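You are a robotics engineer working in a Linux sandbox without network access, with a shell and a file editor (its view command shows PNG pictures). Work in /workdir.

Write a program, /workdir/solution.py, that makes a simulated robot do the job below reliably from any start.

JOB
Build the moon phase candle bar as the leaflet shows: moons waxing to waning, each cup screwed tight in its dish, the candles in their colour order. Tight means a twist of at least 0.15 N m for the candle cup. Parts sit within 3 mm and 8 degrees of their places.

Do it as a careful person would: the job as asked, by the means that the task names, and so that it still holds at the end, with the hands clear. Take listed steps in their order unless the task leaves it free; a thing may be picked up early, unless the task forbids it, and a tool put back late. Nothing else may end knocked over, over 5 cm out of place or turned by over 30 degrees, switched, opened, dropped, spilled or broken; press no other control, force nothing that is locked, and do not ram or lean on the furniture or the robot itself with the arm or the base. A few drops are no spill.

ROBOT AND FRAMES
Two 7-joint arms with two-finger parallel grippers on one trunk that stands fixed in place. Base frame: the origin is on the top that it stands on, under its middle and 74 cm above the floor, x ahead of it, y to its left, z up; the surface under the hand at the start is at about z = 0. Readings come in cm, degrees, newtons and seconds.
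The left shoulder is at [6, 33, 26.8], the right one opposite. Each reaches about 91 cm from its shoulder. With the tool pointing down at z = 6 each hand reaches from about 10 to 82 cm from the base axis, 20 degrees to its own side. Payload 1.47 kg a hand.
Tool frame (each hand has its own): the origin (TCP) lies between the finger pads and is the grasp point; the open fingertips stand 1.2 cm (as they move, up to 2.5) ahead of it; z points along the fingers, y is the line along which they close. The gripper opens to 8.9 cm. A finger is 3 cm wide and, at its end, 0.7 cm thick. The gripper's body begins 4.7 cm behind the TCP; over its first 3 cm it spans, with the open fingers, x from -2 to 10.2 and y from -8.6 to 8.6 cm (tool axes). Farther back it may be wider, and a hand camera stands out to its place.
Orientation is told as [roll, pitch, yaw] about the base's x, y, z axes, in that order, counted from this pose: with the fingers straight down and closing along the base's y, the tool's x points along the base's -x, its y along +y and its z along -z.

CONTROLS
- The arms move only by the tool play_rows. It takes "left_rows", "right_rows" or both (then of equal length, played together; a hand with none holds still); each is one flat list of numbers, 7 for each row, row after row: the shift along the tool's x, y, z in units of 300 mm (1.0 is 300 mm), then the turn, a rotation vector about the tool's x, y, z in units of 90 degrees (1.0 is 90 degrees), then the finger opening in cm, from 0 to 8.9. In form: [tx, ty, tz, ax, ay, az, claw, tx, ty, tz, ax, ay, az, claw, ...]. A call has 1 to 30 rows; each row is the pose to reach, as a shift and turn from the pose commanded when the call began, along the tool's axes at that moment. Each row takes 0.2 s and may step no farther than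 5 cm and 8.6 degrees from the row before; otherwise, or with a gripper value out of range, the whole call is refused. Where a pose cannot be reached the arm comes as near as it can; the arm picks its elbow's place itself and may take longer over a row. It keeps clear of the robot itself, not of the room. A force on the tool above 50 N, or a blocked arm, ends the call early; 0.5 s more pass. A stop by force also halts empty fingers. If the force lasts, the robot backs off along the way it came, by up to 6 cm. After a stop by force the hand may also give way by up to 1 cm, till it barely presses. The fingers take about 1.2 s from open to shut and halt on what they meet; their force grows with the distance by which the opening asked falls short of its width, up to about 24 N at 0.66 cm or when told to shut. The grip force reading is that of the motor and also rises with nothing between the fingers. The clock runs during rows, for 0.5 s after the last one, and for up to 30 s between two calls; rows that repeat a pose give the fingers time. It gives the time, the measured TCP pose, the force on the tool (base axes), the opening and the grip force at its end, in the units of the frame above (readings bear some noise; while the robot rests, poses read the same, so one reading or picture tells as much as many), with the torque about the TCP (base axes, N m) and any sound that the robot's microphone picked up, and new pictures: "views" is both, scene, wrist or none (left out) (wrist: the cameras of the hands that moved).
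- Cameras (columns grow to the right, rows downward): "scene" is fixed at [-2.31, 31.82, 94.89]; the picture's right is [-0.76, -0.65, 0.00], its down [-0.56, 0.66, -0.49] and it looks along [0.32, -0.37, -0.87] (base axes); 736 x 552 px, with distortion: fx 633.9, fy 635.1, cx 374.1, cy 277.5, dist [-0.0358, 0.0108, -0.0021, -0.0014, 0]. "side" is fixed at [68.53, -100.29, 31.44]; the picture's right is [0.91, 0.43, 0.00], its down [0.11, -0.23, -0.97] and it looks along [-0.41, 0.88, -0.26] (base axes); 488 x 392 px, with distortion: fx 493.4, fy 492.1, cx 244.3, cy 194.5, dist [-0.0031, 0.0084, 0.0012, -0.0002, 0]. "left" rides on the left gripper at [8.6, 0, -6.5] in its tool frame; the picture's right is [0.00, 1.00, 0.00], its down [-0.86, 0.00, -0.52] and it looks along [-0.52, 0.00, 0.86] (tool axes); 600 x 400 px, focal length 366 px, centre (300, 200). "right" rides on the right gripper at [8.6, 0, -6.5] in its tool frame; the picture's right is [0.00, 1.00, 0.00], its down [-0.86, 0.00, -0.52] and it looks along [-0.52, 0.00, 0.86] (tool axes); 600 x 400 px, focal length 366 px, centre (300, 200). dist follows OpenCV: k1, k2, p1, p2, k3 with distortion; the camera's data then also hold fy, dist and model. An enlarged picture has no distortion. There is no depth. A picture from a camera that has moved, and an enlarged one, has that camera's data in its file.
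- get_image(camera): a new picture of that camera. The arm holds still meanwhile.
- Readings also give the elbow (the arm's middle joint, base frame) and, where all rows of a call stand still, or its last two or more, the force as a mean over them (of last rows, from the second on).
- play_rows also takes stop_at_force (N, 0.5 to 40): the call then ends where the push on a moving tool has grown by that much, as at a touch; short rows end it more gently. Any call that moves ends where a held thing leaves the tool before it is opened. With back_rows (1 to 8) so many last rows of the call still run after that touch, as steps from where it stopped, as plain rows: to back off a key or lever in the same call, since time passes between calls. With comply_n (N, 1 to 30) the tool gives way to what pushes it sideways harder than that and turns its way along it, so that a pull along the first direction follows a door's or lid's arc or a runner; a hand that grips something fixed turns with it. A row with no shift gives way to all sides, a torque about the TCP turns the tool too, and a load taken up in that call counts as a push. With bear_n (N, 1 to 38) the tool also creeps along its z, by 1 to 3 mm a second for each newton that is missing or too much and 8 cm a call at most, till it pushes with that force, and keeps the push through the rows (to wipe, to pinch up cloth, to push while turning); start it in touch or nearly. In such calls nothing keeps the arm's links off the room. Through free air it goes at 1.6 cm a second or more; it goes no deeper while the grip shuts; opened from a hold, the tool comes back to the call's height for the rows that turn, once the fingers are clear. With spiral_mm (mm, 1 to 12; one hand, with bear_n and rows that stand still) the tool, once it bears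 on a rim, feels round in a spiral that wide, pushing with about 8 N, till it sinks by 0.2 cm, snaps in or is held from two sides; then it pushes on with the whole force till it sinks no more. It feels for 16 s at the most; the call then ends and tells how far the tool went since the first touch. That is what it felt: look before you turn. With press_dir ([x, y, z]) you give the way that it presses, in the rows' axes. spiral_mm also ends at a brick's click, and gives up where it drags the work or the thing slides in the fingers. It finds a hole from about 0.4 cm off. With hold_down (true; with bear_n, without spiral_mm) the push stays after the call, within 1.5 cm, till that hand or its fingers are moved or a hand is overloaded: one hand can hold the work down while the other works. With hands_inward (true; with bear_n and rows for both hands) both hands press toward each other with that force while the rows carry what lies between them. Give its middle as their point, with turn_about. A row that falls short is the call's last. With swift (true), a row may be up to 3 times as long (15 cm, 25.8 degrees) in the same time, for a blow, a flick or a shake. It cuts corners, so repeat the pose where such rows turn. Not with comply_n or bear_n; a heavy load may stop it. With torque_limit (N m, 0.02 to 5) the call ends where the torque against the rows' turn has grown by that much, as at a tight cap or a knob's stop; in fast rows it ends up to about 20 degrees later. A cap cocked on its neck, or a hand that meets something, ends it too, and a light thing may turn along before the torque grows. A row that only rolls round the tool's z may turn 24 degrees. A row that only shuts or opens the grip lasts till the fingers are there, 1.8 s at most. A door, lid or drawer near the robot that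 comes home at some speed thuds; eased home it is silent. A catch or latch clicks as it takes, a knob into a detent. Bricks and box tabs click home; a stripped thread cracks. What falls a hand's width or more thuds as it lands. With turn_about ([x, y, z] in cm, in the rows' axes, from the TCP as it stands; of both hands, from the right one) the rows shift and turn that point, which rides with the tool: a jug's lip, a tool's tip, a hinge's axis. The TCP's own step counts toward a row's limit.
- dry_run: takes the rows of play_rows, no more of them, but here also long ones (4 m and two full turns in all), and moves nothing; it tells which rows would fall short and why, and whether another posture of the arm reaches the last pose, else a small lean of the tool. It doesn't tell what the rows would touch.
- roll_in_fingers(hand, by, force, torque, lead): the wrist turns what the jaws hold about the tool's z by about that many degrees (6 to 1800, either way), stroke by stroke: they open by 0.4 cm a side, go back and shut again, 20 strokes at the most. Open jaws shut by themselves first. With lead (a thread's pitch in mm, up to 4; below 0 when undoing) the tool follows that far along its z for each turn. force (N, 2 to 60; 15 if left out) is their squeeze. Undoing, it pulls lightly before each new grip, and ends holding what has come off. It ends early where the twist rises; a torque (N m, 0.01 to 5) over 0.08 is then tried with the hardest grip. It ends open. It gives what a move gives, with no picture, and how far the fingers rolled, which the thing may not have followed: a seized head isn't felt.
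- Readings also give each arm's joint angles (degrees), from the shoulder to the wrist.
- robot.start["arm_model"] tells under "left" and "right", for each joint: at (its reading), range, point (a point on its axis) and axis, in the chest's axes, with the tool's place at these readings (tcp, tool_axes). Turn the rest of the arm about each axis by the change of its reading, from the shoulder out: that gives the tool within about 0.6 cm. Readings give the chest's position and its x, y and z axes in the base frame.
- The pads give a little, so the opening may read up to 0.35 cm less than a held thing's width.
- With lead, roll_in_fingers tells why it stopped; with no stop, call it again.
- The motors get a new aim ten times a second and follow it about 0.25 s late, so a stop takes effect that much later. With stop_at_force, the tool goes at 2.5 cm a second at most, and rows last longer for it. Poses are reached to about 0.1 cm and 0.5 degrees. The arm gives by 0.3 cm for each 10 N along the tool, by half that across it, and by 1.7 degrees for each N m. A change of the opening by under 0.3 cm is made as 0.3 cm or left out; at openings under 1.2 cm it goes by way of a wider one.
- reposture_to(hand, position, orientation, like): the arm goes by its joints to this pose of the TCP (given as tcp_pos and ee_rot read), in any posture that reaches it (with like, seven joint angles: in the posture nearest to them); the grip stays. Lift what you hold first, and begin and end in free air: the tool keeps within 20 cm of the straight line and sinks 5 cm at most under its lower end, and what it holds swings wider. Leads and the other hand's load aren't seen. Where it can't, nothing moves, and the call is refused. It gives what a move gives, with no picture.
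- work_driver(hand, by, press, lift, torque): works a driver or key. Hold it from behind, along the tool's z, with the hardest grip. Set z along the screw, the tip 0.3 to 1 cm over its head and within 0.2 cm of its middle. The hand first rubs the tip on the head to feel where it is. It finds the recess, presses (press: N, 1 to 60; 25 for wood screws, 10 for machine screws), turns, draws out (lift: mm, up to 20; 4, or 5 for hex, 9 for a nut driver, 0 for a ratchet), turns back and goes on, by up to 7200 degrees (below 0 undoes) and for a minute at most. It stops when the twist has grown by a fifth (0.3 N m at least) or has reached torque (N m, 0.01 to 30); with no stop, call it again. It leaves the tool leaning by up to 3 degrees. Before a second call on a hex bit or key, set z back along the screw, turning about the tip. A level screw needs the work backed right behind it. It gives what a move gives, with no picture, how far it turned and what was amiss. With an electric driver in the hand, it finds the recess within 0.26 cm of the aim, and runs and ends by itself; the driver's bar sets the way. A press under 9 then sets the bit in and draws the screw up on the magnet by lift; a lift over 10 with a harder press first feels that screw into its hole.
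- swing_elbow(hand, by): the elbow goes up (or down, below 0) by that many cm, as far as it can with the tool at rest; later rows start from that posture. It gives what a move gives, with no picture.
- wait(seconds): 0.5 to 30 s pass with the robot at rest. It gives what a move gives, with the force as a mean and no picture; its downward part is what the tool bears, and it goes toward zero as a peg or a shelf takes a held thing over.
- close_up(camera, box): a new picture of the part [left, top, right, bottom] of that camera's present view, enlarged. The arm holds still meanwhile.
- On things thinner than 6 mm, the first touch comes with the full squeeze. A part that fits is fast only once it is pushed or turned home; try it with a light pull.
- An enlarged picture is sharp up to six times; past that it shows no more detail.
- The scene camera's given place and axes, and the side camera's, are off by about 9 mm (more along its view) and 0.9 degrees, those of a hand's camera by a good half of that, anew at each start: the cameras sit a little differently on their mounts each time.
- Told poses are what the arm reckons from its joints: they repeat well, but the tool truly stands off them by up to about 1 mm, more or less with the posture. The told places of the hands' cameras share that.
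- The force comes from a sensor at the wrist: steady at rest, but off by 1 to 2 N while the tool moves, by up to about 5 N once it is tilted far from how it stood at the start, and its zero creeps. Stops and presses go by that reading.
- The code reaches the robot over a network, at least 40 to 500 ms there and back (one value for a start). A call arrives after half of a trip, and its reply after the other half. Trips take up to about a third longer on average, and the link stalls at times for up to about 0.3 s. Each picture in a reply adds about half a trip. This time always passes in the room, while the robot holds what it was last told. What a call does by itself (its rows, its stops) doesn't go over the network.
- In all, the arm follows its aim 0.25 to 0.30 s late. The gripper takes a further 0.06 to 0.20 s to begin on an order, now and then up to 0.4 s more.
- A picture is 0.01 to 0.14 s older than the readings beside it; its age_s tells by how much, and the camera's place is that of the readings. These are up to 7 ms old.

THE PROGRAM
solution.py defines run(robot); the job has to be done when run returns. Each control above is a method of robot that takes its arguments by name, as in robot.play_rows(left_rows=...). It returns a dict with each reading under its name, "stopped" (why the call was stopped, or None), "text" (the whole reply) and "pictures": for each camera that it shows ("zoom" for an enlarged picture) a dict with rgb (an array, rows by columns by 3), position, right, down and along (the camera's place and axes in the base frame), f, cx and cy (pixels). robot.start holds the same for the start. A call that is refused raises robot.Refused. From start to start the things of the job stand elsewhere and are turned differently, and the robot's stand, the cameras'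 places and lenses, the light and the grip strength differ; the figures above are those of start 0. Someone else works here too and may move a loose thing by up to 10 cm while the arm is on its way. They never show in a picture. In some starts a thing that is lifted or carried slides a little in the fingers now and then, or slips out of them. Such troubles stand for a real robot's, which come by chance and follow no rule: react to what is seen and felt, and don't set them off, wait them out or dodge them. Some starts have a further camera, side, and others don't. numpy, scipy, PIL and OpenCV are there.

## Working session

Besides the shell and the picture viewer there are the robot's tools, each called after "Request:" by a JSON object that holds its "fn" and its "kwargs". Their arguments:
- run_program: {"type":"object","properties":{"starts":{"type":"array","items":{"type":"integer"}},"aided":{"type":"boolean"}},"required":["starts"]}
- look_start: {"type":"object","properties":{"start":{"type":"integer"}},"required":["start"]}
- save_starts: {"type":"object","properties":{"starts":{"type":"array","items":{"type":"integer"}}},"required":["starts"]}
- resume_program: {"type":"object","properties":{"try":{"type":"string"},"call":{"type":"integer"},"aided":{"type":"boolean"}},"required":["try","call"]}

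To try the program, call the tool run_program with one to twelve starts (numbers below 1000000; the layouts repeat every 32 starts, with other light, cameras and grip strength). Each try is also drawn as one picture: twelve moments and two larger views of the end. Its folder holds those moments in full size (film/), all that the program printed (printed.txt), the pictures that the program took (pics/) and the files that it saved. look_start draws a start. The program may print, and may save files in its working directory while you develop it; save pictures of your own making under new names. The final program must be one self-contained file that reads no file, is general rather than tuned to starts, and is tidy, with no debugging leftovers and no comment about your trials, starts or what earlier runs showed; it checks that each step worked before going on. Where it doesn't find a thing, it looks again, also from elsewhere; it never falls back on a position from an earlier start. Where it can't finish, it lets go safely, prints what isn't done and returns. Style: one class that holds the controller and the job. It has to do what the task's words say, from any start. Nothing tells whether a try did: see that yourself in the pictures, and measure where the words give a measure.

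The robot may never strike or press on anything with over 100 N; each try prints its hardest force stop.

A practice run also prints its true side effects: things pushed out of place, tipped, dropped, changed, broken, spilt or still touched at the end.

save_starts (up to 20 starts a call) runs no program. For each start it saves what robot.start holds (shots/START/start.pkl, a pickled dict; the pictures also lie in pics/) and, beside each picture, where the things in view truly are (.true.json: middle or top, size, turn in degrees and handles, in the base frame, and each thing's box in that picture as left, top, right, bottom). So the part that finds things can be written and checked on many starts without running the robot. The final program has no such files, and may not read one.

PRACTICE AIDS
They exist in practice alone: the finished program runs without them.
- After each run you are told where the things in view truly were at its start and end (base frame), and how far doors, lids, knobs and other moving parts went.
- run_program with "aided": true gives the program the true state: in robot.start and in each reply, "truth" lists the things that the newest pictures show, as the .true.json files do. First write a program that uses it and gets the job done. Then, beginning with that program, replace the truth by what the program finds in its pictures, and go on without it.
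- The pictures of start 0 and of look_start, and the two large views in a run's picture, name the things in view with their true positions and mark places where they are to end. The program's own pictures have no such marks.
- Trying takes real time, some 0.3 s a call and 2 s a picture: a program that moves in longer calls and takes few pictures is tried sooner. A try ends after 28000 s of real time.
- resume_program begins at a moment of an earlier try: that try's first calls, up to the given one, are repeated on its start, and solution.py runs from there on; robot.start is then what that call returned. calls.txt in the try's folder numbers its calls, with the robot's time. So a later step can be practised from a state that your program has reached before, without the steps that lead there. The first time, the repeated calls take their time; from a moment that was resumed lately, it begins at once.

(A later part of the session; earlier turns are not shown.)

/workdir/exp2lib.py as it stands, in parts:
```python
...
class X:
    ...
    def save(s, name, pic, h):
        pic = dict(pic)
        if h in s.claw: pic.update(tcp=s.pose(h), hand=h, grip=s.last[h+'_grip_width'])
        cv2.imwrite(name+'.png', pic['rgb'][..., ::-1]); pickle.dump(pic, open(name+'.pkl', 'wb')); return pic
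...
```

```bash
cd /workdir && cat src/c_vision.py
```

```text
    # ------------------------------------------------------------------ pictures

    def look(self, arm):
        picture = self.call('get_image', camera=arm.name)['pictures'][arm.name]
        return self.make_view(arm, picture, self.pose(arm), self.width(arm))

    def make_view(self, arm, picture, tool, opening):
        view = SimpleNamespace(arm=arm, tool=tool, opening=opening, load=arm.load, rgb=picture['rgb'], f=picture['f'],
                               centre=np.array([picture['cx'], picture['cy']]) - 0.5, cache={})
        return self.unmasked(view)

    @staticmethod
    def camera(view):
        return view.tool @ view.arm.mount

    def project(self, view, points, camera=None):
        seen = apply(inverse(self.camera(view) if camera is None else camera), points)
        return view.f * seen[..., :2] / np.maximum(seen[..., 2:], 0.01) + view.centre

    def locate(self, view, pixel, height):
        """Where the ray through a pixel meets that height."""
        camera = self.camera(view)
        ray = camera[:3, :3] @ [*(pixel - view.centre), view.f]
        return camera[:3, 3] + ray * (height - camera[2, 3]) / ray[2]

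    @staticmethod
    def chroma(view):
        """Red and blue against green, as logarithms."""
        logs = np.log(cv2.GaussianBlur(view.rgb.astype(np.float32), (0, 0), 0.8) + 4)
        return logs[..., 0] - logs[..., 1], logs[..., 2] - logs[..., 1]

    def learn_table_colour(self, arm, views):
        red, blue = np.concatenate([np.array(self.chroma(view))[:, :260] for view in views], 1)
        counts, reds, blues = np.histogram2d(red.ravel(), blue.ravel(), [np.arange(0.08, 0.5, 0.01), np.arange(-0.18, 0.2, 0.01)])
        i, j = np.unravel_index(cv2.GaussianBlur(counts, (0, 0), 2).argmax(), counts.shape)
        arm.table_colour = np.float32([reds[i], blues[j]])

    def feature(self, view, name):
        """How much each pixel looks like that, from 0 to 1; colours are taken relative to the table's."""
        if name not in view.cache:
            red, blue = np.array(self.chroma(view)) - view.arm.table_colour[:, None, None]
            light = cv2.GaussianBlur(view.rgb.astype(np.float32).mean(2), (0, 0), 0.6) / 255
            makers = {
                'table': lambda: ramp(red, -0.14, -0.08) * ramp(red, 0.32, 0.24) * ramp(abs(blue), 0.14, 0.07),
                'grey': lambda: ramp(red, -0.04, -0.18) * ramp(red, -0.45, -0.35) * ramp(abs(blue), 0.25, 0.15),
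                'wood': lambda: ramp(light, 0.55, 0.4) * ramp(blue, -0.02, -0.1) * ramp(blue, -0.6, -0.45),
                'gold': lambda: ramp(blue, -0.4, -0.8) * ramp(red, -0.35, -0.2) * ramp(red, 0.7, 0.5),
                'brass': lambda: ramp(blue, -0.15, -0.55) * ramp(red, -0.35, -0.2),
                'yellow': lambda: ramp(blue, -0.55, -1.1) * ramp(red, -0.35, -0.2) * ramp(red, 0.3, 0.15),
                'green': lambda: ramp(red, -0.2, -0.5) * ramp(blue, 0.1, -0.1),
                'red': lambda: ramp(red, 0.3, 0.8),
                'blue': lambda: ramp(blue, 0.08, 0.35),
                'dark': lambda: 1 - 2 * light,
                'light': lambda: 2 * light}
            view.cache[name] = makers[name]().astype(np.float32)
        return view.cache[name]

    def render(self, view, pose, shape, size=None, corner=(0, 0)):
        """The silhouette of a shape, which is a list of convex pieces."""
        mask = np.zeros(view.rgb.shape[:2] if size is None else size, np.uint8)
        to_camera = inverse(self.camera(view)) @ pose
        for piece in shape:
            points = apply(to_camera, piece)
            if points[:, 2].min() > 1:
                pixels = np.clip(view.f * points[:, :2] / points[:, 2:] + view.centre - corner, -4000, 4000)
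                cv2.fillConvexPoly(mask, cv2.convexHull(np.int32(np.rint(16 * pixels))), 1, cv2.LINE_8, 4)
        return mask

    def unmasked(self, view):
        """The view with all pixels counted as visible that the robot does not cover."""
        hidden = self.render(view, view.tool, [lattice(*box, 1000) for box in finger_boxes(view.opening)])
        slack = 41 if view.arm.mount is CAMERA_MOUNT else 9
        hidden = cv2.dilate(hidden, np.ones((slack, slack))) | self.render(view, np.eye(4), self.uprights)
        return SimpleNamespace(**{**vars(view), 'visible': np.float32(1 - hidden)})

    def cover(self, view, parts):
        """The pixels that these parts take up, with a margin."""
        mask = np.zeros(view.rgb.shape[:2], np.uint8)
        for part in parts:
            mask |= self.render(view, part.pose, part.body)
        return cv2.dilate(mask, np.ones((9, 9)))

    def masked(self, view, parts=()):
        """The view without the pixels of these parts and of the hand's load."""
        held = [moved(view.load, view.tool @ view.load.pose)] if view.load else []
        return SimpleNamespace(**{**vars(view), 'visible': view.visible * (1 - self.cover(view, [*parts, *held]))})

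    @staticmethod
    def sample(image, pixels):
        pixels = np.float32(np.clip(pixels, -100, 2000))
        return cv2.remap(image, pixels[..., 0], pixels[..., 1], cv2.INTER_LINEAR, borderValue=0)

    def mosaic(self, views, name, height, known=()):
        """A feature on the map's cells at that height, as the mean over the views; known parts count as bare table."""
        rows, columns = np.indices(MAP_SHAPE)
        points = np.float32(np.dstack([MAP_ORIGIN[0] + CELL * rows, MAP_ORIGIN[1] + CELL * columns, np.ones(MAP_SHAPE)]))
        total, count = np.zeros(MAP_SHAPE, np.float32), np.zeros(MAP_SHAPE, np.float32)
        for view in views:
            seen = cv2.transform(points, (inverse(self.camera(view)) @ shift(z=height - 1))[:3])
            pixels = view.f * seen[..., :2] / np.maximum(seen[..., 2:], 0.01) + np.float32(view.centre)
            weight = self.sample(view.visible, pixels)
            image = np.where(self.cover(view, known), np.float32(name == 'table'), self.feature(view, name))
            total += weight * self.sample(image, pixels)
            count += weight
        return total / np.maximum(count, 1)

    # ------------------------------------------------------------------ fitting shapes

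    def edge_marks(self, view, pose, piece, name, reach):
        """Points on a convex piece's outline, the pixels where the picture shows them, and the outline's normals."""
        corners = self.project(view, apply(pose, piece))
        order = cv2.convexHull(np.float32(corners), returnPoints=False)[:, 0]
        starts, ends = piece[order], piece[np.roll(order, -1)]
        ways = corners[np.roll(order, -1)] - corners[order]
        lengths = np.linalg.norm(ways, axis=1) + 1e-9
        travelled = np.r_[0, np.cumsum(np.minimum(lengths, 3000))]
        spots = np.arange(1.5, travelled[-1], max(3, travelled[-1] / 200))
        side = np.searchsorted(travelled, spots) - 1
        share = (spots - travelled[side]) / np.diff(travelled)[side]
        points = starts[side] + share[:, None] * (ends - starts)[side]
        normals = (ways[:, ::-1] * [1, -1] / lengths[:, None])[side]
        pixels = self.project(view, apply(pose, points))
        steps = np.arange(-reach - 1, reach + 1.01, 0.5)
        across = pixels[:, None] + steps[:, None] * normals[:, None]
        if not len(points):
            return points, pixels, normals, np.zeros(0, bool)
        profile = self.sample(self.feature(view, name), across)
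        drop = profile[:, :-4] - profile[:, 4:]
        peak = drop[:, 1:-1].argmax(1) + 1
        before, top, after = (drop[np.arange(len(peak)), peak + i] for i in (-1, 0, 1))
        offset = steps[peak + 2] + 0.25 * np.clip((before - after) / (before - 2 * top + after - 1e-6), -2, 2)
        shown = (self.sample(view.visible, across).min(1) > 0.9) & (apply(pose, points)[:, 2] > 0.03)
        sharp = (top > (0.06 if name in ('dark', 'light') else 0.15)) & (top >= before) & (top >= after)
        return points[shown], (pixels + offset[:, None] * normals)[shown], normals[shown], sharp[shown]

    def align(self, views, pose, pieces, reaches, slack=(1, 1, 0, 0, 0, 10), calibrate=False):
        """Fits a pose to the edges of (piece, feature) pairs; gives it and the share of the edges that agree.

        slack bounds the shifts and turns along the pose's axes. With calibrate, the camera's mount is fitted too.
        """
        arm = views[0].arm
        slack = np.r_[slack, np.repeat([0.5, 0.15], 3) * calibrate]
        free = np.flatnonzero(slack)
        start, mount, state = pose, arm.mount, np.zeros(len(free))

        def changed(values):
            change = np.zeros(12)
            change[free] = values
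            return start @ shift(*change[:3]) @ turn(*change[3:6]), mount @ shift(*change[6:9]) @ turn(*change[9:])

        def misfits(values, marks):
            moved, mounted = changed(values)
            return np.concatenate([((self.project(view, apply(moved, points), view.tool @ mounted if calibrate else None)
                                     - pixels) * normals).sum(1) for view, (points, pixels, normals) in zip(views, marks)])

        for reach in reaches:
            found = [[np.concatenate(column) for column in
                      zip(*[self.edge_marks(view, pose, piece, name, reach) for piece, name in pieces])] for view in views]
            marks = [[column[each[3]] for column in each[:3]] for each in found]
            state = least_squares(lambda values: np.r_[misfits(values, marks), values / slack[free]], state,
                                  loss='cauchy' if reach < 4 else 'soft_l1', f_scale=0.25 * reach, max_nfev=8).x
            pose = changed(state)[0]
            if calibrate:
                arm.mount = changed(state)[1]
        return pose, (abs(misfits(state, marks)) < 1.2).sum() / max(30, sum(len(each[3]) for each in found))

    def match(self, view, pose, shape, name, radius):
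        """Slides a shape over the picture, up to that far; gives the best contrast (0 to 1) and the pose there."""
        points = apply(pose, np.vstack(shape))
        middle, pixels = points.mean(0), self.project(view, points)
        scale = view.f / np.linalg.norm(middle - self.camera(view)[:3, 3])
        rim, reach = max(2, round(0.35 * scale)), round(radius * scale)
        corner = np.floor(pixels.min(0)).astype(int) - rim - 2
        size = np.ceil(pixels.max(0)).astype(int) + rim + 3 - corner
        if size.max() > 700 or abs(corner).max() > 900:
            return 0.0, pose
        inside = self.render(view, pose, shape, size[::-1], corner)
        outside = cv2.dilate(inside, cv2.getStructuringElement(cv2.MORPH_ELLIPSE, (2 * rim + 1,) * 2)) - inside
        window = np.float32([[1, 0, reach - corner[0]], [0, 1, reach - corner[1]]])
        seen, image = (cv2.warpAffine(each, window, tuple(int(n) for n in size + 2 * reach), flags=cv2.INTER_NEAREST)
                       for each in (view.visible, self.feature(view, name)))
        within, beside = (cv2.matchTemplate(image * seen, mask, cv2.TM_CCORR)
                          / np.maximum(cv2.matchTemplate(seen, mask, cv2.TM_CCORR), least * mask.sum() + 1)
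                          for mask, least in ((np.float32(inside), 0.6), (np.float32(outside), 0.3)))
        _, score, _, best = cv2.minMaxLoc(within - beside)
        moved = self.locate(view, self.project(view, middle) + best - reach, middle[2])
        return score, shift(*(moved - middle)) @ pose

    # ------------------------------------------------------------------ the bar and the cameras

    def bar_pieces(self):
        pieces = [(BAR, 'dark')]
        pieces += [(apply(slot, SLOT_HOLE), 'dark') for i, slot in enumerate(SLOTS) if ('moon', i) not in self.done]
        pieces += [(apply(stud, STUD), 'gold') for i, stud in enumerate(STUDS) if ('cup', i) not in self.done]
        pieces += [(apply(stud, DISH_RIM), 'light') for i, stud in enumerate(STUDS) if ('dish', i) in self.done]
        return pieces + [(apply(PLACES[key].pose, PLACES[key].shape[0]), 'gold') for key in self.done if key[0] == 'cup']

    @staticmethod
    def spot(yaws, layers):
        """The flat pose at which (map, region) pairs agree best; a region tells which local x, y belong to it."""
        offsets = np.dstack([*(np.indices((101, 101)) - 49.5) * 2 * CELL, np.zeros((101, 101))])
        best = 0.0, np.eye(4)
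        for yaw in yaws:
            x, y, _ = apply(turn(z=-yaw), offsets).transpose(2, 0, 1)
            response = np.mean([cv2.filter2D(chart[::2, ::2], -1, np.float32(region(x, y) / region(x, y).sum()))
                                for chart, region in layers], 0)
            _, score, _, (column, row) = cv2.minMaxLoc(response)
            if score > best[0]:
                best = score, shift(*MAP_ORIGIN + 2 * CELL * np.array([row, column]) - CELL) @ turn(z=yaw)
        return best

    def spot_bar(self, views):
        """A dark oblong with the table round it; it may come out turned end for end."""
        contrast = self.mosaic(views, 'wood', BAR_TOP) - self.mosaic(views, 'table', BAR_TOP)
        return self.spot(range(0, 180, 2), [
            (contrast, lambda x, y: (abs(x) < 21) & (abs(y) < 5.8)),
            (-contrast, lambda x, y: abs(np.maximum(abs(x) - 21, abs(y) - 5.8) - 1) < 1)])

    def spot_leaflet(self, views):
        """The middle of the leaflet's lower edge, with x pointing the way it leans."""
        contrast = self.mosaic(views, 'grey', 0) - self.mosaic(views, 'table', 0)
        return self.spot(range(-60, 61, 2), [
            (contrast, lambda x, y: (abs(x - 2) < 2) & (abs(y) < 21)),
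            (-contrast, lambda x, y: (abs(x + 1) < 1) & (abs(y) < 21)),
            (-contrast, lambda x, y: (abs(x - 1) < 1) & (abs(abs(y) - 22) < 1))])

    def orient_bar(self, views, pose):
        """Of the two ways round, the one that puts the slots on the dark spots."""
        def darkness(candidate):
            spots = apply(candidate, [slot[:3, 3] for slot in SLOTS])[None]
            total = 0.0
            for view in views:
                pixels = self.project(view, spots)
                light = self.feature(view, 'light')
                hollow = cv2.morphologyEx(light, cv2.MORPH_BLACKHAT, np.ones((25, 25)))
                total += (self.sample(cv2.dilate(hollow, np.ones((9, 9))), pixels) * self.sample(view.visible, pixels)).sum()
            return total

        return max(pose, pose @ turn(z=180), key=darkness)

    def calibrate(self, views, pose):
        """Fits the mount of the camera that took these views, and the bar's pose with it."""
        pose, _ = self.align(views, pose, self.bar_pieces()[:1], (30, 18, 10, 6), (3, 3, 0, 0, 0, 10), True)
        return self.align(views, self.orient_bar(views, pose), self.bar_pieces(), (6, 4, 3, 2, 2), calibrate=True)
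```

```bash
cd /workdir && cat src/d_stock.py src/e_survey.py; ls runs | tail -40; nproc; free -g
```

```text
    # ------------------------------------------------------------------ finding the parts

    def peaks(self, views, name, heights, radius, least, ground=1.0):
        """Places where a feature stands out in a round patch at these heights; the ground map weighs them."""
        chart = np.mean([self.mosaic(views, name, height, self.parts + self.placed()) for height in heights], 0)
        distance = CELL * np.hypot(*np.indices((41, 41)) - 20)
        patch, ring = distance <= radius, abs(distance - radius - 1.2) < 0.6
        response = cv2.filter2D(chart, -1, np.float32(patch / patch.sum() - ring / ring.sum()))
        self.paint(response, apply(self.leaflet, lattice((0, 60), (-21, 21), (0, 0), 60)), 0)
        tops = (response * ground > least) & (response >= cv2.dilate(response, np.uint8(distance <= 2)))
        return [shift(*MAP_ORIGIN + CELL * cell) for cell in np.argwhere(tops)]

    def best_views(self, views, point, count=5):
        """The nearest views that show the surroundings of a point."""
        def rank(view):
            shown = self.sample(view.visible, self.project(view, point + circle(2.0)[None])).mean()
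            return np.linalg.norm(self.camera(view)[:3, 3] - point) / (shown ** 3 + 1e-6)

        return [view for view in sorted(views, key=rank)[:count] if rank(view) < 130]

    def rate(self, views, part, radius):
        """The part moved to where the views show it best, with the mean contrast as its score."""
        scores, poses = zip(*[self.match(view, part.pose, part.shape, part.colour, radius) for view in views])
        found = moved(part, np.average(poses, 0, np.maximum(scores, 0.01) ** 2))
        found.score = np.mean(scores)
        return found

    def recognise(self, views, guesses, radius, yaws=()):
        """The guess that the views bear out best, after turning the better ones by the yaws, one after another."""
        rated = sorted((self.rate(views, guess, radius) for guess in guesses), key=lambda part: -part.score)
        for yaw in yaws:
            rated = [max([self.rate(views, moved(part, yawed(part.pose, angle)), 0.4) for angle in (0, -yaw, yaw)],
                         key=lambda part: part.score) for part in rated[:3]]
        return max(rated, key=lambda part: part.score)

    def lacking(self, kind, sort=None):
        """How many such parts are still wanted that are neither in a hand nor in the stock."""
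        def count(parts):
            return sum(part.kind == kind and sort in (None, part.sort) for part in parts if part)

        return count(PLACES.values()) - count(self.placed() + self.parts + [arm.load for arm in self.arms])

    def adopt(self, views, spots, guesses, yaws=(), least=0.42):
        """Tries the guesses at each spot and adds the clearest finds to the stock, as far as they are wanted."""
        found = []
        for spot in spots:
            rivals = [moved(guess, spot @ guess.pose) for guess in guesses]
            near = self.best_views(views, middle(rivals[0]))
            if near:
                found.append(self.recognise(near, rivals, 1.0, yaws))
        for part in sorted(found, key=lambda part: -part.score):
            apart = all(np.linalg.norm(middle(part) - middle(other)) > 2.3 for other in self.parts + self.placed())
            if part.score > least and apart and self.lacking(part.kind, part.sort if part.kind == 'candle' else None) > 0:
                self.parts.append(part)

    def take_stock(self, views):
        """Finds the loose parts, and maps whatever else is not bare table."""
        self.parts = []
        bare = cv2.blur(self.mosaic(views, 'table', RACK_TOP), (17, 17))
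        for colour in COLOURS:
            if self.lacking('candle', colour):
                spots = self.peaks(views, colour, [3, 6, 9], 0.6, 0.25, bare < 0.4)
                self.adopt(views, spots, [make_part('candle', colour, shift(z=0.6))])
        if self.lacking('moon'):
            guesses = [make_part('moon', phase, shift(z=RACK_TOP) @ turn(z=yaw) @ shift(x=-lean))
                       for phase, lean in zip(PHASES, (1.0, 0.8, 0.4, 0)) for yaw in range(0, 360, 30)]
            self.adopt(views, self.peaks(views, 'gold', [2.5, 4, 5.5], 0.9, 0.12, bare < 0.4), guesses, (10, 4))
        if self.lacking('cup'):
            self.adopt(views, self.peaks(views, 'gold', [1.2], 1.2, 0.2), self.cup_guesses(np.eye(4)), (7,))
        if self.lacking('dish'):
            self.adopt(views, self.peaks(views, 'grey', [1.1], 2.5, 0.3), [make_part('dish', None, np.eye(4))], least=0.6)
        self.map_clutter(views)

    def map_clutter(self, views):
        """What is not seen to be bare table counts as high as a box, but as low as a rack round racked parts."""
        bar = SimpleNamespace(pose=self.bar, body=[BAR])
        leaflet = SimpleNamespace(pose=self.leaflet, body=[np.vstack([lattice((0, 20), (-21, 21), (0, 0), 50),
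                                                                      lattice((16, 16), (-21, 21), (29, 29), 50)])])
        bare = self.mosaic(views, 'table', 1.0, self.parts + self.placed() + [bar, leaflet])
        heights = np.full(MAP_SHAPE, 4.6, np.float32)
        for part in self.parts:
            if part.kind in ('moon', 'candle') and standing(part):
                self.paint(heights, apply(part.pose, circle(5.5)), BAR_TOP)
                self.paint(bare, apply(part.pose, block(6, 4.6, 0, 0) if part.kind == 'moon' else circle(2.6)), 0)
        self.clutter = heights * cv2.morphologyEx(np.uint8(bare < 0.4), cv2.MORPH_OPEN, np.ones((3, 3)))
        self.map_obstacles()

    # ------------------------------------------------------------------ looking round

    def look_from(self, arm, choices):
        """One view for each (poses, penalties) pair of which the arm can reach a pose."""
        views = []
        for poses, penalties in choices:
            try:
                self.go(arm, poses, penalties)
                views.append(self.look(arm))
            except Setback:
                continue
        return views

    def sweep(self, arm):
        """Views from high up, all round the arm's column; no two sweeps running look from the same places."""
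        arm.sweeps += 1
        stations = [(95, 34), (60, 46), (28, 36), (0, 48), (-30, 40), (-65, 38)]
        if arm.sweeps % 2 == 0:
            stations = [(115, 40), (75, 33), (42, 50), (10, 35), (-20, 52), (-50, 34)]
        if not arm.parked:
            stations.reverse()
        return self.look_from(arm, [([self.around(arm, heading + aside, reach, 42, 18) for aside in (0, -8, 8)], [0, 1, 1])
                                    for heading, reach in stations])

    def circle_bar(self, arm):
        """Views of the bar from all sides and from two heights."""
        places, outward = np.arange(-18, 19, 6), bearing(self.bar[:3, 3] - arm.shoulder)
        return self.look_from(arm, [([hand_pose(apply(self.bar, [x, 0, (15, 26)[k % 2]]), outward + 45 * k - 157) for x in places],
                                     0.05 * abs(places - (-12, 12, 12, -12)[k % 4])) for k in range(8)])

    def get_bearings(self):
        """Finds the bar and the leaflet, calibrates the hand cameras and takes stock."""
        self.clutter[:] = 15
        self.clutter[self.cells([52, 0])[0]:] = 30
        self.map_obstacles()
        self.park(self.arms[1])
        views = []
        for _ in range(3):
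            for arm in self.arms:
                views += self.sweep(arm)
                self.learn_table_colour(arm, [view for view in views if view.arm is arm])
            (bar_score, bar), (leaflet_score, leaflet) = self.spot_bar(views), self.spot_leaflet(views)
            if min(bar_score, leaflet_score) > 0.4:
                break
        else:
            raise Setback('the bar or the leaflet is not in sight')
        self.bar, self.leaflet = bar, leaflet
        self.clutter[:] = 11.7
        self.map_obstacles()
        fits = []
        for arm in self.arms[::-1]:
            views += self.circle_bar(arm)
            fits.append(self.calibrate(self.best_views([view for view in views if view.arm is arm], self.bar[:3, 3], 11), self.bar))
        self.bar, agreement = max(fits, key=lambda fit: fit[1])
        if agreement < 0.3:
            raise Setback('the cameras cannot be calibrated on the bar')
        views = [self.unmasked(view) for view in views]
        self.leaflet = self.spot_leaflet(views)[1]
        self.take_stock(views)

    def survey(self):
        """Looks over the whole table afresh."""
        views = [view for arm in sorted(self.arms, key=lambda arm: arm.parked) for view in self.sweep(arm)]
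        near = self.best_views(views, self.bar[:3, 3], 4)
        try:
            self.sight_bar(near)
        except Setback:
            bar = self.spot_bar(views)[1]
            self.sight_bar(self.best_views(views, bar[:3, 3], 4), max(bar, bar @ turn(z=180), key=lambda pose: pose[:3, 0] @ self.bar[:3, 0]))
        self.take_stock(views)

    def peer(self, arm, part, azimuths):
        """A slanting view of a part from one of these sides."""
        point, poses, penalties = middle(part), [], []
        for azimuth, aside, tilt, back in product(azimuths, (0, -20, 20), (-22, -8), (10, 17)):
            poses.append(hand_pose(point, azimuth + aside, tilt) @ shift(z=-back))
            sight = np.linspace(point, (poses[-1] @ arm.mount)[:3, 3], 20)[3:]
            hidden = self.room(np.c_[sight, np.ones(len(sight))]).min() < 0
            penalties.append(3 * hidden + 0.05 * abs(aside) + 0.05 * tilt + 0.05 * back)
        self.go(arm, poses, np.array(penalties))
        return self.look(arm)

    def sight(self, views, guesses, radius, yaws=()):
        """The best of the guesses, fitted closely to the views."""
        part = self.recognise(views, guesses, radius, yaws)
        if part.score < 0.45:
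            raise Setback(f'the {part.kind} is not where it was')
        outline = [np.vstack(part.shape[1:]), part.shape[0]] if part.kind == 'moon' else part.shape
        flat = shift(*part.pose[:3, 3]) @ turn(z=bearing(part.pose[:3, 1]) - 90)
        pieces = [(apply(inverse(flat) @ part.pose, piece), part.colour) for piece in outline]
        fitted, _ = self.align(views, flat, pieces, (3, 2, 2), (0.3, 0.3, 0, 0, 0, 3 * bool(yaws)))
        return moved(part, fitted @ inverse(flat) @ part.pose)

    @staticmethod
    def cup_guesses(spot):
        poses = [shift(z=1.2) @ turn(z=yaw) @ turn(y=90) for yaw in range(0, 180, 20)] + [shift(z=1.55)]
        return [make_part('cup', None, spot @ pose) for pose in poses]

    def thread_shows(self, view, pose):
        """Whether the end of a cup that the pose's z points to has the small, dark hole."""
        centres = lattice((-0.45, 0.45), (-0.45, 0.45), (1.55, 1.55), 0.05)[:, None]
        hole, face = (self.sample(self.feature(view, 'light'), self.project(view, apply(pose, centres + circle(radius, 0, 12))))
                      for radius in (0.12, 0.5))
        return (hole.mean(1) < 0.45 * np.percentile(face, 15, axis=1)).any()

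    def inspect_cup(self, arm, cup):
        """Settles how a cup rests, from its side, and which end is the socket, from that end."""
        views = []
        for sides in ((90, 270), (0, 180), (0, 180)):
            axis = bearing(cup.pose[:3, 2]) + np.array(sides)
            views.append(self.peer(arm, cup, range(0, 360, 45) if standing(cup) else axis))
            cup = self.sight(views, self.cup_guesses(shift(*cup.pose[:2, 3])), 1.5, (7, 3))
            eye = (inverse(cup.pose) @ self.camera(views[-1]))[:3, 3]
            if len(views) > 1 and abs(eye[2]) - 1.55 > 0.55 * np.linalg.norm(eye):
                near_end = cup.pose @ turn(y=180 * (eye[2] < 0))
                return moved(cup, near_end @ turn(y=180 * self.thread_shows(views[-1], near_end)))
        raise Setback('neither end of the cup can be seen')

    def inspect_moon(self, arm, moon):
        """Settles a moon's phase by its face."""
        view = self.peer(arm, moon, bearing(moon.pose[:3, 1]) + np.array([0, 180]))
        return self.sight([view], [make_part('moon', phase, moon.pose @ turn(z=yaw)) for phase in MOONS for yaw in (0, 180)], 1.5)

    def inspect(self, part):
        """Takes a closer look at a moon or a cup that is known only from afar."""
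        if part.known or part.kind not in ('moon', 'cup'):
            return
        arms = sorted(self.arms, key=lambda arm: abs(np.linalg.norm((arm.shoulder - middle(part))[:2]) - 35) + 12 * arm.parked)
        for arm in arms:
            try:
                found = self.inspect_moon(arm, part) if part.kind == 'moon' else self.inspect_cup(arm, part)
                return vars(part).update(vars(found), known=True)
            except Setback:
                if arm is arms[-1]:
                    raise

    def sight_bar(self, views, guess=None):
        """Corrects the bar's pose; feeling for a hole may have dragged it a little."""
        guess = self.bar if guess is None else guess
        tall = [PLACES[key] for key in self.done if key[0] in ('moon', 'candle')]
        best, most = None, 0.4
        for offset in [np.zeros(3), *circle(0.5, count=6), *circle(1.0, count=10), *circle(1.6, count=14)]:
            start = guess @ shift(*offset)
            clear = [self.masked(view, [moved(part, start @ part.pose) for part in tall]) for view in views]
            bar, agreement = self.align(clear, start, self.bar_pieces(), (8, 4, 2))
            if agreement > most:
                best, most = self.align(clear, bar, self.bar_pieces()[1:], (3, 2), (0.3, 0.3, 0, 0, 0, 1))[0], agreement
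            if most > 0.65:
                break
        if best is None:
            raise Setback('the bar is not where it was')
        self.bar = best
008_start0
009_start0
010_start0
011_start0
012_start0
013_start0
014_start13
015_start0
015_start1
015_start11
015_start13
015_start16
015_start2
015_start3
015_start4
016_start13
017_start13
018_start0
019_start0
020_start0
021_start0
022_start0
023_start0
024_start0
025_start0
025_start1
025_start10
025_start11
025_start2
025_start3
025_start4
025_start5
025_start6
025_start7
025_start8
025_start9
026_start0
027_start0
028_start0
029_start0
2
               total        used        free      shared  buff/cache   available
Mem:               3           0           2           0           0           3
Swap:              0           0           0
```

View /workdir/start0/pics/000_scene.png

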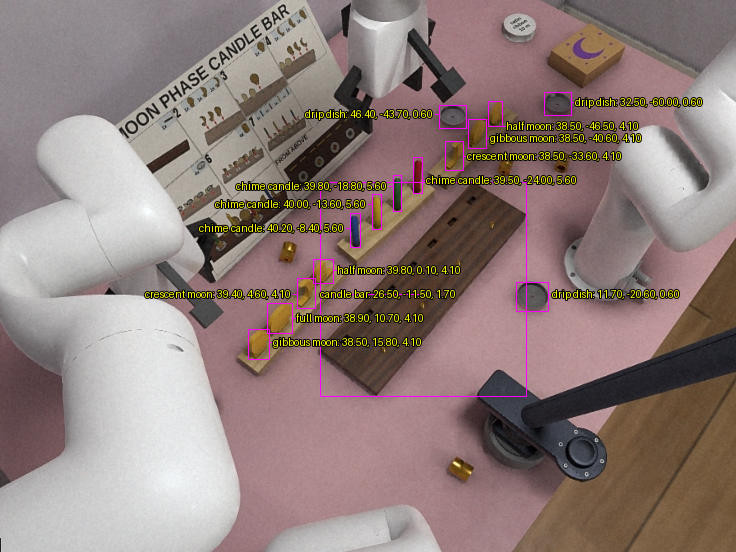

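```bash
cd /workdir && grep -h "rolled" runs/025_start*/log.txt | cut -c1-200 | head -8; grep -h "stopped play_rows" runs/025_start*/log.txt | sed 's/^.*stopped play_rows //; s/\[.*//; s/[0-9.]\+/N/g' | sort | uniq -c | sort -rn; ls runs/025_start0 runs/025_start0/pics | head -20; ls *.png tmp/*.png | head -40; cat runs/026_start0/printed.txt | cut -c1-300 | head -40
```

```text
438 t956 cup0 ['fingers rolled: 1010.0', 'strokes: 7'] [23.42, -10.14, 6.44]
439 t979 cup0 ['fingers rolled: 84.0', 'strokes: 3'] [23.34, -10.08, 6.43]
627 t1351 cup2 ['fingers rolled: 980.0', 'strokes: 6'] [23.7, 20.53, 6.5]
628 t1374 cup2 ['fingers rolled: 85.0', 'strokes: 3'] [23.58, 20.47, 6.47]
685 t1557 cup3 ['fingers rolled: 1060.0', 'strokes: 7'] [23.6, 10.51, 6.4]
686 t1578 cup3 ['fingers rolled: 20.0', 'strokes: 2'] [23.62, 10.51, 6.38]
492 t890 cup0 ['fingers rolled: 990.0', 'strokes: 7'] [20.19, -4.84, 6.51]
493 t914 cup0 ['fingers rolled: 104.0', 'strokes: 3'] [20.17, -4.73, 6.48]
     81 stopped in row N (left hand): the force on the tool changed by as much 
     52 stopped in row N (right hand): the force on the tool changed by as muc 
     42 stopped in row N (left hand): it sank and bears again, or is held from 
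     36 stopped in row N (right hand): the force on the tool changed by as mu 
     29 stopped in row N (left hand): the force on the tool changed by as muc 
     27 stopped in row N (right hand): it sank and bears again, or is held fro 
      2 stopped in row N (right hand): the held thing left the tool; the comma 
      2 stopped in row N (left hand): the held thing left the tool; the comman 
      2 stopped in row N (left hand): the held thing left the tool; the comma 
runs/025_start0:
calls.txt
film
film.png
log.txt
pics
printed.txt
solution.py
views.pkl

runs/025_start0/pics:
000_left.json
000_left.png
000_right.json
000_right.png
000_scene.json
000_scene.png
000_side.json
000_side.png
004_left.json
tmp/g0.png
tmp/g2.png
tmp/g4.png
tmp/gz0.png
tmp/gz1.png
tmp/gz2.png
tmp/gz3.png
tmp/gz4.png
tmp/gz5.png
tmp/m.png
tmp/m1.png
tmp/m2.png
tmp/scene0.png
tmp/scene1.png
tmp/scene2.png
tmp/scene3.png
TEXT left hand would fall short: row 12, 13 (row 12: joint 2, 4 at its end (1 is at the shoulder); short by 1.0 cm and 0.0 degrees; another posture of the arm reaches the last pose)
TEXT every row is in reach
TEXT left hand would fall short: row 5 (row 5: joint 2, 4 at its end (1 is at the shoulder); short by 1.5 cm and 1.0 degrees; another posture of the arm reaches the last pose)
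TEXT left hand would fall short: row 2, 3, 4, 5 (row 2: joint 2, 4 at its end (1 is at the shoulder); short by 0.6 cm and 0.0 degrees; another posture of the arm reaches the last pose)
TEXT left hand would fall short: row 1, 2, 3, 4, 5 (row 1: joint 2, 4 at its end (1 is at the shoulder); short by 1.0 cm and 0.0 degrees; another posture of the arm reaches the last pose)
normal az 0 r=24..12 z=10 12 [(19, 'ok'), (17, '5'), (15, '2'), (13, '1')]
TEXT left hand would fall short: row 12, 13 (row 12: joint 2, 4 at its end (1 is at the shoulder); short by 1.0 cm and 0.0 degrees; no clear posture reaches the last pose from here; it does with the tool turned by [-13.0, 8.0, 0.0] degrees about the base axes)
TEXT left hand would fall short: row 1, 2, 3, 4, 5 (row 1: joint 2, 4 at its end (1 is at the shoulder); short by 1.0 cm and 0.0 degrees; no clear posture reaches the last pose from here; it does with the tool turned by [-13.0, 8.0, 0.0] degrees about the base axes)
normal az 60 r=24..12 z=10 12 [(19, 'ok'), (17, '5'), (15, '2'), (13, '1')]
TEXT left hand would fall short: row 11, 12, 13 (row 11: the arm would meet the robot's body; short by 0.4 cm and 0.0 degrees; no clear posture reaches the last pose from here; it does with the tool turned by [-30.0, -5.0, 0.0] degrees about the base axes)
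TEXT left hand would fall short: row 1, 2, 3, 4, 5 (row 1: the arm would meet the robot's body; short by 1.5 cm and 0.0 degrees; no clear posture reaches the last pose from here; it does with the tool turned by [-15.0, -3.0, 0.0] degrees about the base axes)
normal az 100 r=24..12 z=10 11 [(19, 'ok'), (17, '5'), (15, '2'), (13, '1')]
TEXT left hand would fall short: row 10, 11, 12, 13 (row 10: joint 4, 7 at its end (1 is at the shoulder); short by 1.0 cm and 0.0 degrees; no clear posture reaches the last pose from here; it does with the tool turned by [-10.0, -11.0, 0.0] degrees about the base axes)
TEXT left hand would fall short: row 4, 5 (row 4: the arm would meet the robot's body; short by 0.8 cm and 0.0 degrees; another posture of the arm reaches the last pose)
TEXT left hand would fall short: row 3, 4, 5 (row 3: joint 4, 7 at its end (1 is at the shoulder); short by 2.0 cm and 0.0 degrees; another posture of the arm reaches the last pose)
normal az 140 r=24..12 z=10 10 [(19, '4'), (17, '3'), (15, '1'), (13, '1')]
TEXT left hand would fall short: row 6, 7 (row 6: the arm would meet the robot's body; short by 0.5 cm and 0.0 degrees; no clear posture reaches the last pose from here; it does with the tool turned by [-4.0, 15.0, 0.0] degrees about the base axes)
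flip True [ 79. -30. -30. 166. 158. -42.  83.] 6
[ 81. -17. -35. 168. 158. -27.  81.] t_grip_width: 8.87|right_gripper_force: 0.0|right_joint angles: [-69.0, -22.6, -0.9, 117.4, -0.1, 85.1, 0.1]|right_elbow: [3.6, -27.1, 55.9]|left joints allow a turn about the tool's z of: [10.0, 0.0]|chest position: [-0.0, 0.02, 26.79]|chest axes: [[1.0, 0.0, 0.
flip True [ 61. -30. -38. 164. 153. -43. -29.] 6
[ 65. -18. -46. 166. 152. -29. -30.] _grip_width: 8.87|right_gripper_force: 0.0|right_joint angles: [-69.0, -22.6, -0.9, 117.4, -0.1, 85.1, 0.1]|right_elbow: [3.6, -27.1, 55.9]|left joints allow a turn about the tool's z of: [0.0, -30.0]|chest position: [-0.0, 0.02, 26.79]|chest axes: [[1.0, 0.0, 0.ls: cannot access '*.png': No such file or directory
```

```bash
cd /workdir && python -c "
from PIL import Image
im=Image.open('start0/pics/000_right.png'); print(im.size)
a=Image.open('start0/pics/000_left.png')
m=Image.new('RGB',(1200,400)); m.paste(a,(0,0)); m.paste(im,(600,0)); m.save('tmp/m.png')
"; ls runs/00[1-4]*/ | head -40; grep -h "roll_in\|spiral" runs/025_start0/calls.txt | head -5 | cut -c1-400
```

```text
(600, 400)
runs/003_start0/:
a.pkl
a.png
calls.txt
film
film.png
pics
printed.txt
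solution.py
sz.pkl
sz.png
z0.pkl
z0.png
z1.pkl
z1.png
z2.pkl
z2.png
z3.pkl
z3.png

runs/004_start0/:
a.pkl
a.png
b.pkl
b.png
b0.pkl
b0.png
b1.pkl
b1.png
b2.pkl
b2.png
b3.pkl
b3.png
c.pkl
c.png
c0.pkl
c0.png
calls.txt
d.pkl
d.png
```

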